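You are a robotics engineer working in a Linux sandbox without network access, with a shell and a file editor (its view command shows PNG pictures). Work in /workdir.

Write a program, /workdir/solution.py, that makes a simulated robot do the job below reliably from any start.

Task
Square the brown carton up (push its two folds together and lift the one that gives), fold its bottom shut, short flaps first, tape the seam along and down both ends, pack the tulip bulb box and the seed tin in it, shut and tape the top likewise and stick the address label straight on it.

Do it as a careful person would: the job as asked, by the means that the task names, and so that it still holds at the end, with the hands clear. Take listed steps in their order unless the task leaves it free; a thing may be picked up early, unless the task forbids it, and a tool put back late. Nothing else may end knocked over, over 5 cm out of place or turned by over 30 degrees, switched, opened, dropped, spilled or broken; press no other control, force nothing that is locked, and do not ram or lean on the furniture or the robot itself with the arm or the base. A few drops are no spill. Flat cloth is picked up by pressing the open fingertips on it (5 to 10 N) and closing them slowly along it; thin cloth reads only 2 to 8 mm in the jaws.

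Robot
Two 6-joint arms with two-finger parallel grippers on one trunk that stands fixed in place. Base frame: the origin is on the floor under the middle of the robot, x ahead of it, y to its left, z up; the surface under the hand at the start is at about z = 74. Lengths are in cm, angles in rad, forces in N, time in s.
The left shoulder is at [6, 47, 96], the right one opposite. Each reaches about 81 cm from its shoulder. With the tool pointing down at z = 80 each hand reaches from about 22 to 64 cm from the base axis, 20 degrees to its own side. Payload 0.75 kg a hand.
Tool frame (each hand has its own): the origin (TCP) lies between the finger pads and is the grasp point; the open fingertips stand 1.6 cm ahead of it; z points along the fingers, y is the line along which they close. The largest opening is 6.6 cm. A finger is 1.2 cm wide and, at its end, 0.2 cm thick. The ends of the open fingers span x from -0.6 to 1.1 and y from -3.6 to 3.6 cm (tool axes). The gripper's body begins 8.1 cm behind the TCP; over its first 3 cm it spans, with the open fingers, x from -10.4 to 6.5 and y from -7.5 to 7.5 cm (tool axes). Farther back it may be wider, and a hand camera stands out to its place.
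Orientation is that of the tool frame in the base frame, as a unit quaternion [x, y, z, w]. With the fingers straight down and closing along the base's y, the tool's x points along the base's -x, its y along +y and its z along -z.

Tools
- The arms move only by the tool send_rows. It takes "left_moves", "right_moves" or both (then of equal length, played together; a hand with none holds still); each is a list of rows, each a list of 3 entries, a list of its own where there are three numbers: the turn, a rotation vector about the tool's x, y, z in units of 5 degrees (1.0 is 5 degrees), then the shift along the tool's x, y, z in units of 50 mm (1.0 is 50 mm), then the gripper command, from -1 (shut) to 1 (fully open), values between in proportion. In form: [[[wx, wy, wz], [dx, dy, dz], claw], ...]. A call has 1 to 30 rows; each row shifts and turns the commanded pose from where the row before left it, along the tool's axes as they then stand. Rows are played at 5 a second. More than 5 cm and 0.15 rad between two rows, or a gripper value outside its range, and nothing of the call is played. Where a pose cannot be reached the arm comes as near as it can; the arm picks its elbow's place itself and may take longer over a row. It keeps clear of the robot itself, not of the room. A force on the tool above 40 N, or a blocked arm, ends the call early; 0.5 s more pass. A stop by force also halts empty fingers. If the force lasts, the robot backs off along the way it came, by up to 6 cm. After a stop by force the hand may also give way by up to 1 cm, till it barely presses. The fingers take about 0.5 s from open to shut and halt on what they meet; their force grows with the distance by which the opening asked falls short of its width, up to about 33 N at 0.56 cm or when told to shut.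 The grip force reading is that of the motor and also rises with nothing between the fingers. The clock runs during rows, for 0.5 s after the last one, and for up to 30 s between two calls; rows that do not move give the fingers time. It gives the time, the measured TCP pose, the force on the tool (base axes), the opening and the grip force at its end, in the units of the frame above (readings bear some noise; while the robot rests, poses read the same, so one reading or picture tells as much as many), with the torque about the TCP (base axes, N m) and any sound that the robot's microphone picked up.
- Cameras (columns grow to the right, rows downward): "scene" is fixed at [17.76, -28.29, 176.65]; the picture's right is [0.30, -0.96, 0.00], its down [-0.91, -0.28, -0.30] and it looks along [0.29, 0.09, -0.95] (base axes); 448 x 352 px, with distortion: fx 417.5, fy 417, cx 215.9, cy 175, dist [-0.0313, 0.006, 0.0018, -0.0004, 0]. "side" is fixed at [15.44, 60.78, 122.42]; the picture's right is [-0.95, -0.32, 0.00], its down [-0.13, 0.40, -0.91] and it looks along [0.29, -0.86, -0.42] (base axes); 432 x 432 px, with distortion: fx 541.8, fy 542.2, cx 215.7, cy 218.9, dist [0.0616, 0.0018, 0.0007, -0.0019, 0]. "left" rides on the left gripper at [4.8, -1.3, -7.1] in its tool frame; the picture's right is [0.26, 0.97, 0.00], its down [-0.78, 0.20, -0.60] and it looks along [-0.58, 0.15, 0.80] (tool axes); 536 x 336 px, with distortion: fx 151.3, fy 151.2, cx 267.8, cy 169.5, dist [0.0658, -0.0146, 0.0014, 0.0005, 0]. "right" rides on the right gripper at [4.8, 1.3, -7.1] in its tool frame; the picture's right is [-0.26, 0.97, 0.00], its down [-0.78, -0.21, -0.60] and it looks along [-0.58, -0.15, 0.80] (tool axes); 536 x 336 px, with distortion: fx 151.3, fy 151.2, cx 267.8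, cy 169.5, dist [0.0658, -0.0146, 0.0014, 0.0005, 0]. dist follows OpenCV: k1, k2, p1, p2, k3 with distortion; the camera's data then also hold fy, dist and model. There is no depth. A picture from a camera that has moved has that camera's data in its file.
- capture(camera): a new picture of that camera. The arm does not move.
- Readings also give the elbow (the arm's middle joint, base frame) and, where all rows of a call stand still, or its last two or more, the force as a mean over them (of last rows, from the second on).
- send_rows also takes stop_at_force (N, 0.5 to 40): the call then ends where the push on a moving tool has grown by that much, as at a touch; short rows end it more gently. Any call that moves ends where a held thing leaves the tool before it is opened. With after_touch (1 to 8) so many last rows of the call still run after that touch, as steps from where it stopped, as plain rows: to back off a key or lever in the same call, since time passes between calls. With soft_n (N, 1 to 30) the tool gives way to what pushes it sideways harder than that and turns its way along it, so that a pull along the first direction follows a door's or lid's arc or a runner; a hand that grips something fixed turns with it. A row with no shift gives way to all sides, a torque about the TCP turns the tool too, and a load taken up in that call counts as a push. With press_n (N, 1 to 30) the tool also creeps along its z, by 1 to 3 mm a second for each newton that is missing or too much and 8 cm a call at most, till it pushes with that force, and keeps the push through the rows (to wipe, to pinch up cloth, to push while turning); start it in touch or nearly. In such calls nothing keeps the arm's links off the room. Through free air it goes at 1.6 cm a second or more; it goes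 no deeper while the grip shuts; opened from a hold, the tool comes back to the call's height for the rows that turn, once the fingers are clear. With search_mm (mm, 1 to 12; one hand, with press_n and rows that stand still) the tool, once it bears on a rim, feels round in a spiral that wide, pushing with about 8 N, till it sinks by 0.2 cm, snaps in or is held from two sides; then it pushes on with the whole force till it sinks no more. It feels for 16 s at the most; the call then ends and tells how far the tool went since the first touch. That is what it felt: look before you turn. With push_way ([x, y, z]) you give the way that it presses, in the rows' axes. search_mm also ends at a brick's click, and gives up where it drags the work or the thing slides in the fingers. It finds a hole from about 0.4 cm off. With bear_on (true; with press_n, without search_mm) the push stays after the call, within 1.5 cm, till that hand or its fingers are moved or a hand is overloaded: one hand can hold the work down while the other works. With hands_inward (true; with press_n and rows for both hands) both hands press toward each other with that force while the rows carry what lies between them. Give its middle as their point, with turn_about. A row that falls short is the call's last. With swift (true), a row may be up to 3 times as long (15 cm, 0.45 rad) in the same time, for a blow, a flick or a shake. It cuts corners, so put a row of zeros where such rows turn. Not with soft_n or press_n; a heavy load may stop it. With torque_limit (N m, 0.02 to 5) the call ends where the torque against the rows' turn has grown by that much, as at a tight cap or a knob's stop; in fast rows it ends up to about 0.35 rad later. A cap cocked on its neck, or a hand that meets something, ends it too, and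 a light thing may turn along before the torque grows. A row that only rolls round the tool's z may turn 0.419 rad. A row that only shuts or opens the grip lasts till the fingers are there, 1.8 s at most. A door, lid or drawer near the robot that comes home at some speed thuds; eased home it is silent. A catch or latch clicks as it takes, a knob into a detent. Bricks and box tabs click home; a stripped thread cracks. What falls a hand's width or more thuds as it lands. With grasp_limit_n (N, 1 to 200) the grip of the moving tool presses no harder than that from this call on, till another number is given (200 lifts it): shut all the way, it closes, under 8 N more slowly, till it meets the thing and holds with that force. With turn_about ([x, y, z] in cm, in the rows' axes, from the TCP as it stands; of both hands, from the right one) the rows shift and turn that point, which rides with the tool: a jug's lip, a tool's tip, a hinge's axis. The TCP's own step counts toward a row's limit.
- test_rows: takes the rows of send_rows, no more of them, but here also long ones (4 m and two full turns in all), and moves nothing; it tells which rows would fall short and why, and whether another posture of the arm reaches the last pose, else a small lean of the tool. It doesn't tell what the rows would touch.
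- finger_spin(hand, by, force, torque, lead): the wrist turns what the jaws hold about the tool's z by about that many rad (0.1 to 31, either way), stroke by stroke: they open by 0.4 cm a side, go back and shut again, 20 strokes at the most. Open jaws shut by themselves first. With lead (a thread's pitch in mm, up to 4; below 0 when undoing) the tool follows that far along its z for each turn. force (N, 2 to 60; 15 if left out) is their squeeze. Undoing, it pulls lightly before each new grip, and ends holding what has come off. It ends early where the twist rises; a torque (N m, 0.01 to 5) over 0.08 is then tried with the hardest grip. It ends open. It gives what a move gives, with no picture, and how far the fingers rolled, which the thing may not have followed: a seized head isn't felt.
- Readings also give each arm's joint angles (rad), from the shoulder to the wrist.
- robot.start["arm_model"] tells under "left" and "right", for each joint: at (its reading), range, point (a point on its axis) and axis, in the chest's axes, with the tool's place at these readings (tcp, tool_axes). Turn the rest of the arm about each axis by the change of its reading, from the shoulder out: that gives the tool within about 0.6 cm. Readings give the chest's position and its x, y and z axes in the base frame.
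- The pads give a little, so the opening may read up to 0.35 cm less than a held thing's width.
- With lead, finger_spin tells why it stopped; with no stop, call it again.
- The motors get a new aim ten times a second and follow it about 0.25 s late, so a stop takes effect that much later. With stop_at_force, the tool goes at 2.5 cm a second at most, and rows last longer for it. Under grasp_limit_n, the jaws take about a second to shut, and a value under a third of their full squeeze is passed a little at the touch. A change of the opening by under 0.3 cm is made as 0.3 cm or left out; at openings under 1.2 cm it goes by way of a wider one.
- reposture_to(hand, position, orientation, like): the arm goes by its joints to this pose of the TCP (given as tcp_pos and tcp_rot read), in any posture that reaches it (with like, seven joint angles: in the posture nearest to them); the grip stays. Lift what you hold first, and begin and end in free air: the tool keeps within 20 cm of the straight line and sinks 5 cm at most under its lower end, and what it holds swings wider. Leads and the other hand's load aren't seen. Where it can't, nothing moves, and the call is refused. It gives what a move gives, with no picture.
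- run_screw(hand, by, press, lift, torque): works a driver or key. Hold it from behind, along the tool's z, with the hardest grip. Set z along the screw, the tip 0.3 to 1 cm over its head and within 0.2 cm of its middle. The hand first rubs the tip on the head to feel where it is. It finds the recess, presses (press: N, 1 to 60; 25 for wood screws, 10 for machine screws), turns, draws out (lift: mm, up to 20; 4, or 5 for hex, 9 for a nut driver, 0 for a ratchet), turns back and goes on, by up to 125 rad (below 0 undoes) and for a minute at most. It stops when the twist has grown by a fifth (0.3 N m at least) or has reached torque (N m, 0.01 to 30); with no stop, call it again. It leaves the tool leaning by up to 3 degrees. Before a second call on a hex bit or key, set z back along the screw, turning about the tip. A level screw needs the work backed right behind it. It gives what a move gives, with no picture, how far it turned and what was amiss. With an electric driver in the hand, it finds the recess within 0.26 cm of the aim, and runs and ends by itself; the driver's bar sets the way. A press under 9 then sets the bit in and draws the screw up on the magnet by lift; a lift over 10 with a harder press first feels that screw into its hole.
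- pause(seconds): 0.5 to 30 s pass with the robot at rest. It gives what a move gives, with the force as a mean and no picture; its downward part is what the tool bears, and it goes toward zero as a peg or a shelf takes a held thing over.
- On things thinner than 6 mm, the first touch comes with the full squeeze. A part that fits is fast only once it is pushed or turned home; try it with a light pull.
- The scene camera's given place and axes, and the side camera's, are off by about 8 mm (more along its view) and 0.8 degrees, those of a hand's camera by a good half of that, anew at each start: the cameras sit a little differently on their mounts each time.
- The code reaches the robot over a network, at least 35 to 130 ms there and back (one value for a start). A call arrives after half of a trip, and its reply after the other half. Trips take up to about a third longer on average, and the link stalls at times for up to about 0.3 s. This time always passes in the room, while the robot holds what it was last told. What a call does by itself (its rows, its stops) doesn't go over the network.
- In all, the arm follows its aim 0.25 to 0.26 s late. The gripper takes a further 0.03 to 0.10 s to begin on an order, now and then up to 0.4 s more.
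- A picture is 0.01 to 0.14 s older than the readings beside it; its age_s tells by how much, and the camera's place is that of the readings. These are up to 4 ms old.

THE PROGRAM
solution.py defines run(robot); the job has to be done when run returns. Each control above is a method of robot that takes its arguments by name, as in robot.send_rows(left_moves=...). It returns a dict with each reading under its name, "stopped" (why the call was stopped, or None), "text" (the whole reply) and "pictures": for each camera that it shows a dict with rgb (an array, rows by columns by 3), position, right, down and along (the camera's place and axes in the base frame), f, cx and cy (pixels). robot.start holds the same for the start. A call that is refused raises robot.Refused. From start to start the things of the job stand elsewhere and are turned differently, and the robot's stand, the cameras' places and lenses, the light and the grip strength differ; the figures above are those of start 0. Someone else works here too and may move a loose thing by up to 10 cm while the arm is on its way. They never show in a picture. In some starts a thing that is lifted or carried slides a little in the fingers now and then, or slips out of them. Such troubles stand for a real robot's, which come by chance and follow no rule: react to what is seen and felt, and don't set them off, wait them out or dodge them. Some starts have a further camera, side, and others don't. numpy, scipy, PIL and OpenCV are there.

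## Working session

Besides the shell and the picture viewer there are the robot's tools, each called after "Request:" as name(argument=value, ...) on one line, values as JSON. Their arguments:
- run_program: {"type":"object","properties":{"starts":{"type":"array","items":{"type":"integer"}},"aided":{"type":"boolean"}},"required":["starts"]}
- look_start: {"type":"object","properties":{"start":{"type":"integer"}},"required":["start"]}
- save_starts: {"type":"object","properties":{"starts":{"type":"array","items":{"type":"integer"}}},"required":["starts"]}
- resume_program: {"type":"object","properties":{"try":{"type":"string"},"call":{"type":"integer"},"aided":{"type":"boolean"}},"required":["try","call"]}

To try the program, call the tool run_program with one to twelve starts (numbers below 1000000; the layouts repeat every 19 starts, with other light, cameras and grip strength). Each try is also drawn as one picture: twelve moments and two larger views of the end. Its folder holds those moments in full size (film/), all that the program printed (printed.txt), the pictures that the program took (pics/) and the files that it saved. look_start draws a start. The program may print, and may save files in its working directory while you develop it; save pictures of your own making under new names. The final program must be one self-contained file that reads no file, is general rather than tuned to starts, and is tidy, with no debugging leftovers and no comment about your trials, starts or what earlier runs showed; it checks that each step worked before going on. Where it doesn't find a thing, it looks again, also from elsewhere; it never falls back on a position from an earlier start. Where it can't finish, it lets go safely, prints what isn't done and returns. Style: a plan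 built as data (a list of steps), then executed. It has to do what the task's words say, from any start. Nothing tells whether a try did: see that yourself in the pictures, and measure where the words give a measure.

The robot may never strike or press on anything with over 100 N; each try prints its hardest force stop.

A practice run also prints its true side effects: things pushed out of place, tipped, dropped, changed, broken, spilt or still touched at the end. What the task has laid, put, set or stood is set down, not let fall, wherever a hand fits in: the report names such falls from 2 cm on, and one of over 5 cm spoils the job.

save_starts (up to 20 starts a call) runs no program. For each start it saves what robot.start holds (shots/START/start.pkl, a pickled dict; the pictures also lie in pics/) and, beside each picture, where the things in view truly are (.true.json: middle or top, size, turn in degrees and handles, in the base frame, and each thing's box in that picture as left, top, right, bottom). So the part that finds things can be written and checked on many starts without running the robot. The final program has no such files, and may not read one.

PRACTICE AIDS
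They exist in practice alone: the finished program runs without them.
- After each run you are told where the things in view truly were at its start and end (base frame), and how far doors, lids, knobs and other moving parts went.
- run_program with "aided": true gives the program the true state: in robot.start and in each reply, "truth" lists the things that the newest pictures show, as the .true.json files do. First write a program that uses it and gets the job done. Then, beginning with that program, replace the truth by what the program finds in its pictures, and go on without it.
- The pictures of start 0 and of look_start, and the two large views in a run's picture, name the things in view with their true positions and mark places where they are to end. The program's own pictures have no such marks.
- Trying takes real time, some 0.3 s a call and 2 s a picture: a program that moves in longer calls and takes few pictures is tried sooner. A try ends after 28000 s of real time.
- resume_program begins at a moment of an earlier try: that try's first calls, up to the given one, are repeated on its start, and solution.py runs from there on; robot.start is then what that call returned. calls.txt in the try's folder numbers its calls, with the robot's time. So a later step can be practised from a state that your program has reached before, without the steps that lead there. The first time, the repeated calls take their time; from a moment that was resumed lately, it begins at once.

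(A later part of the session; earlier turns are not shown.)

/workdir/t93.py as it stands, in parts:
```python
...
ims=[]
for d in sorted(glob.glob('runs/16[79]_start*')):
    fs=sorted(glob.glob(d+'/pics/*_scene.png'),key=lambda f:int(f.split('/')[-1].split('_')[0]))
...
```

```bash
cd /workdir; python3 t90.py 173; sed -i "s#runs/16\[79\]_start\*#runs/173_start*#" t93.py; python3 t93.py; cat src/65_tape.py
```

```text
runs/173_start420 runs/173_start423 runs/173_start424 runs/173_start425 runs/173_start426 runs/173_start427 runs/173_start428 runs/173_start429 runs/173_start430 runs/173_start431 runs/173_start432 runs/173_start433 420 385 True; 423 392 True; 424 396 True; 425 427 True; 426 396 True; 427 395 True; 428 517 True; 429 407 True; 430 412 True; 431 418 True; 432 437 True; 433 405 True; 

# ---------------------------------------------------------------- taping

def lifting_way(job, dip):
    """The way onto the gun's handle, up, round to where the gun points outward, and to the carton's right end."""
    gun, home, hanging = job.gun, job.places["gun"], held_pose(*HELD)
    facing, outward = gun.yaw + job.gun_roll, azimuth(home.p - SHOULDER["right"])
    ahead = np.clip(STAND_FRONT + 12 - gun.at(-6)[0], 0, 4)  # near the stand, the nose is not dragged back

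    def way(lean, up, off, long_way):
        by = wrap(outward + off - facing)
        by -= long_way * np.copysign(360, by)
        lifting = [Pose(gun.at(1 + s, 0, 1 + z), aim(facing, pitch))
                   for s, z, pitch in ((0, 20, 90 - lean), (0, 0, 90 - lean), (2 + ahead, 14, 85 - lean))]
        turning = [Pose(gun.moved(6 + ahead).toward(home.moved(7), share).at(z=up), aim(facing + share * by, pitch))
                   for share, pitch in np.linspace((0, 70 - abs(lean) / 2), (1, 70 + job.gun_roll / 9), 7)]
        return [*lifting, *turning, Pose(home.at(10, 0, 33), aim(outward + off, 15)),
                *[with_gun(hanging, job.box, *stage) for stage in ((22, 4, -15, -6), (18, 3, -10, -6))]]

    def clear(way):
        noses = [pose.p + far * (cos(job.gun_roll) * cos(dip) * np.cross(pose.R[:, 1], Z) - sin(dip) * Z)
                 for pose, far in product(way[4:-3], (14, NOSE))]
        return min(job.clearance(hand_points(way[:3]), gun) + 1, job.clearance(vec(*noses), gun) - 3)

    return best_way(job.rig.right, (way(*how) for how in product((0, 25, -25), (31, 26), (45, 60, 30), (0, 1))), clear=clear)


def rub_gun(job, *points):
    """Press the shut fingertips on the gun at the first point, and take it along by friction through the others."""
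    rig = job.rig

    def way(az, pitch):
        return [tip(point, aim(az, pitch)) for point in (points[0] + 14 * Z, *points, points[-1] + 16 * Z)]

    path = best_way(rig.right, (way(az, pitch) for pitch in (88, 74, 62) for az in (0, -45, 45, -90, 90, -135, 135)),
                    clear=lambda way: job.clearance(hand_points(way, 0), job.gun))
    rig.right.grip = -1
    rig.fly(right=path)
    rig.move(right=path[1], step=1.5)
    rig.settle("right")
    rig.right.unsure = True
    rig.move(right=[path[1]] * 9 + path[2:-1], step=norm(np.diff(points, axis=0), axis=1).sum() / 19, press_n=7)
    rig.move(right=path[-1])
    rig.park("right")
    job.find_gun()


def topple_gun(job):
    """Draw a gun that stands on edge clear of the stand and tip it over by the top of its roll, best onto its side plate."""
    top = job.gun.moved(*job.gun_tilt @ ROLL + ROLL_RADIUS * Z)
    out = np.clip(STAND_FRONT + 5 - job.gun.at(-6)[0], 0, 12) * X

    def dislike(side):
        points = top.world(sheet((-15, 11), (4 * side, 13 * side), -8)) + out
        return 2 * side * job.gun_tilt[1, 2] - min(job.clearance(points, job.gun), job.inland(points).min() + 3, 3)

    side = sorted((1, -1), key=dislike)[job.attempt % 4 == 3]
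    rub_gun(job, top.at(0, 0.7 * side), top.at(0, 0.7 * side) + out, top.at(0, 8 * side) + out)
    expect(job.gun_roll != 90, "the tape gun stands on edge")


def drag_gun(job):
    """Draw a fallen gun to where there is room to lift it, unless it has that."""
    gun = job.gun
    ends = vec(gun.p, gun.at(*job.gun_tilt @ GUN_CENTRE))

    def dislike(by):
        handle, roll = ends + by
        reach = norm((handle - SHOULDER["right"])[:2])
        return 2 * norm(by) + shortfall(job.clearance(handle, gun) - 13, job.clearance(roll, gun) - 11,
                                        2 * (job.inland(roll) - 8), reach - 25, 47 - reach,
                                        (6 - norm(roll - job.places["gun"].at(10))) / 2)

    by = min(cuboid(range(-24, 25, 3), range(-39, 22, 3), 0), key=dislike)
    job.trace("az", by)
    if norm(by) > 3.5:
        rub_gun(job, ends[1] + 3.4 * Z, ends[1] + 3.4 * Z + by)


def free_gun(job):
    """Get a gun that has fallen or been moved to lie flat and in the open."""
    if job.gun_roll == 90:
        topple_gun(job)
    if not job.gun_at_home:
        drag_gun(job)


def take_gun(job):
    """Pinch the handle from above, lift it so that the gun swings down in the pinch, and show it to the cameras."""
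    rig, path = job.rig, lifting_way(job, 52)
    rig.right.grip = 1
    rig.fly(right=path)
    rig.move(right=shifted(path[1], 3 * Z))
    rig.settle("right")
    rig.move(right=path[1], step=1)
    rig.jaws(rows=5, limit=200, right=-1)
    expect(1.8 < rig.right.width < 2.8, "the fingers missed the tape gun's handle")
    rig.move(right=path[2:-3], step=2.5, push={"right": GUN_WEIGHT * Z})
    rig.right.push = 0 * Z
    job.hold_gun(held_pose(*HELD))
    dip = deg(np.arccos(min(PAD_GRIP * rig.right.squeeze / (GUN_WEIGHT * GUN_CENTRE[0]), 0.75)))
    pitch = dip - HELD[0]
    for _ in range(3):
        rig.move(right=[Pose(path[-3].p, aim(azimuth(path[-3].R[:, 2]), pitch)), *path[-2:]], step=2.5, hold=2)
        job.find_gun_in_hand()
        pitch -= 0.5 * (HELD[0] - job.slant)
        if job.slant > HELD[0] - 3:
            break
        rig.move(right=path[-2], step=2.5)


def gun_over(box, s, z, lean, t=0):
    """The gun's pose with the roller's middle at a point over the seam; it leans back by lean."""
    R = box.R @ turn(Y, -lean) @ np.column_stack([-Z, -X, Y])
    return Pose(box.at(s, t, z) - R @ ROLLER, R)


def with_gun(held, box, *stage):
    gun = gun_over(box, *stage)
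    R = gun.R @ held.R.T
    return Pose(gun.p - R @ held.p, R)


class Strip:
    """Lays one strip: up the left end, along the seam, down the right end.
    Each 2 cm that stick are heard to rip; the tape snaps where it is cut, or where it has not stuck for some way."""

    WALL, TOP = LONG + CARD / 2 + ROLLER_RADIUS, CARD / 2 + ROLLER_RADIUS
    APPROACH = (20, 6, -20, -6), (8, 6, -15, -8), (-12, 5, -8, -8), (-15.5, 3, -5, -6)
    ASIDE = -1.4, 1.4, -3, 3

    def __init__(self, job):
        self.job, self.rig, self.box = job, job.rig, job.box
        self.stage, self.width = (-15, -5, 0), job.rig.right.width
        self.line = self.side = 0.0  # where the seam has been felt to be, and how far the arm has to aim off it
        self.midway = False  # between the strip's ends, where a snap means a gap

    def hand(self, *stage):
        return with_gun(self.job.held, self.box, *stage)

    @property
    def roller(self):
        pose = self.rig.right.pose
        return self.box.local(pose.p + pose.R @ self.rig.right.lever)

    @property
    def lag(self):
        """How far the roller has given way, told by how far the handle has forced the jaws apart."""
        return np.interp(self.rig.right.width - self.width, (0.01, 0.04, 0.8), (0.6, 1.7, 7.5))

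    def roll(self, s, z, lean, along=0, down=0, step=0.7, **options):
        """Move the roller, keeping it over the seam and pushing with these forces; give the number of rips."""
        stages = np.linspace(self.stage, (s, z, lean), int(abs(lean - self.stage[2]) / 6) + 2)[1:]
        self.stage, self.rig.heard = stages[-1], ""
        self.rig.move(right=[self.hand(*stage, self.line + self.side) for stage in stages], step=step,
                      push={"right": self.box.way(along, 0, -down)}, **options)
        self.side = np.clip(self.side + 0.5 * (self.line - self.roller[1]), -1.2, 1.2)
        self.job.trace("roller")
        expect(not self.midway or "snap" not in self.rig.heard, "the tape has snapped")
        return self.rig.heard.count("rip")

    def adjusted(self, force, outward):
        """The next push, so that the card comes to push back with a steady force."""
        return np.clip(force + 0.5 * (6 - self.rig.right.force @ outward), 6, 19)

    def stick(self, stage, onward, off, along=0, down=0):
        """Roll on to a stage; where nothing rips, roll a little onward, then lift off and feel for the seam to either side."""
        if self.roll(*stage, along, down):
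            return
        stage, middle = vec(*stage) + (*onward, 0), self.line
        for by in (*self.ASIDE, None):
            if self.roll(*stage, 1.3 * along, 1.3 * down, hold=1):
                return
            expect(by, "the tape does not stick")
            if self.roll(*stage + (*off, 0)):
                self.roll(*stage, along, down)
                return
            self.line = middle + by
            self.roll(*stage + (*off, 0))

    def start(self):
        arm = self.rig.right
        self.rig.move(step=2.5, right=[self.hand(*stage) for stage in (*self.APPROACH, (-15.5, -2, 0, -2), self.stage)])
        for self.line in (0, *self.ASIDE):
            self.roll(-14, -5, -2, step=1.5)
            self.rig.settle("right", within=0.2)
            self.roll(-self.WALL - 0.5, -5, -2)
            bite, rips, free = 2.2, 0, arm.moment  # the gun gives way in the pinch
            for z in (-5, -4.5, -3.9):
                rips += self.roll(bite - self.WALL, z, 1, 5, hold=int(not rips))
                force = abs((arm.moment - free) @ arm.pose.R[:, 2]) / arm.lever[0]
                bite += np.clip(0.5 * (5 - force), 0, 0.8) * (not rips)
            rips = rips or self.roll(-self.WALL - 1, -3.9, -2)
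            if rips:
                break
        expect(rips, "the tape did not stick to the left end")
        self.midway = True
        self.stick((bite + 1 - self.WALL, -1.2, 1), (0.7, 0.3), (-4.9, 0), 5)
        self.roll(0.8 - self.WALL, -0.3, -2, 2)
        for s in (0.6 - self.WALL, -9):
            self.roll(s, self.TOP + 0.6, -4)

    def run_along(self):
        """The left hand makes way only once the tape has taken on both flaps."""
        force = 9
        for _ in range(4):
            self.roll(-9.4, self.TOP - 0.2, -4, 0, force, hold=1)
            expect(self.roller[2] > self.TOP - 1.2, "the roller is not on the carton")
            if self.rig.right.force[2] > 2:
                break
            force = self.adjusted(force, Z)
        for s in np.linspace(-7.3, 7.6, 8):
            self.stick((s, self.TOP - 0.2, -6), (0.6, 0), (0, 1.2), 1, force)
            expect(self.lag < 3, "the roller has stuck")
            force = self.adjusted(force, Z)
            if self.job.holding == across_seam:
                self.job.holding = beside_seam
                shift_hold(self.rig, "left", [round_gun(self.box), beside_seam(self.box)], 20, grip=-1)
        ahead = max(self.roller[0] - self.stage[0], 0)  # a roller that runs ahead may have laid the last piece already
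        for s in (9.7, 10.3):
            if self.roll(s - ahead, self.TOP - 0.2, -6, 1, force):
                break
        self.roll(10, self.TOP + 0.3, -8)
        self.roll(self.WALL + 1.5, self.TOP + 1, -70, step=2.5)

    def finish(self):
        """Where the gun gives way in the pinch, the roller runs down and aside, so fast that the rips are heard as one."""
        z, force, rips = self.lag - 1.3, 8, 0
        self.roll(self.WALL + 1.7, z, -90, step=2)
        self.stick((self.WALL, z, -90), (-0.4, -0.5), (1.8, 0), -6)
        self.midway, line = False, self.line
        for z in np.arange(self.stage[1] - 0.6, -6, -0.6):
            self.line = line - np.clip(self.lag - 1.4, 0, 1)
            ripped = self.roll(self.stage[0], z, -90, -force)
            force, rips = self.adjusted(force, self.box.way(1)), rips + ripped + (self.lag > 1.9)
            if self.roller[2] - self.lag < (-3.7 if ripped else -5):
                break
        for lean in (-50, -40, -32, -24, -16):
            give = self.lag - 0.6
            rips += self.roll(self.WALL - 0.5 * give * cos(lean), -4.3 - give * sin(lean), lean, -4, step=2)
            if "snap" in self.rig.heard:
                break
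        self.rig.move(right=[self.hand(self.WALL + 6, -3, lean), self.hand(*self.APPROACH[0])], step=1.5, push={"right": 0 * Z})
        expect("snap" in self.rig.heard, "the blade did not cut the tape")
        expect(rips, "the tape did not stick down the right end")

    def withdraw(self):
        """Take the gun off the carton from wherever it is."""
        stages = [stage for stage in self.APPROACH[::-1] if stage[0] > min(self.roller[0], 20) - 7]
        self.rig.move(right=[self.hand(*stage) for stage in stages], step=2, push={"right": 0 * Z})


def return_gun(job):
    """Stand the gun on its nose and lower the handle till it lies as it lay."""
    rig, gun = job.rig, job.places["gun"]
    reach = (NOSE - job.held.R[:, 0] @ (PINCH * Z - job.held.p)) * X

    def hand(dip, pitch, az, up=0):
        pinch = gun.at(NOSE) + (up + 0.8 * sin(dip)) * Z - aim(gun.yaw + az, dip - 90) @ reach
        R = aim(gun.yaw + az, pitch)
        return Pose(pinch - PINCH * R[:, 2], R)

    def way(pitch, az):
        return [*[hand(66, 66 - job.slant, az, up) for up in (8, 2)],
                *[hand(dip, np.interp(dip, (0, 66), (pitch, 66 - job.slant)), np.interp(dip, (0, 30), (0.3 * az, az)))
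                  for dip in range(66, -1, -11)]]

    Strip(job).withdraw()
    path = best_way(rig.right, (way(pitch, az) for az in (0, 15, 30) for pitch in (70, 52, 90)), onward=True)
    rig.move(right=path[:2], step=2.5)
    rig.settle("right", within=0.3)
    job.trace("gun")
    rig.right.bear()
    rig.move(right=path[2:], step=1.5)
    job.trace("gun")
    rig.jaws(rows=4, right=0.6)
    job.held = None
    rig.move(right=shifted(rig.right.target, 14 * Z))
    rig.park("right")
```

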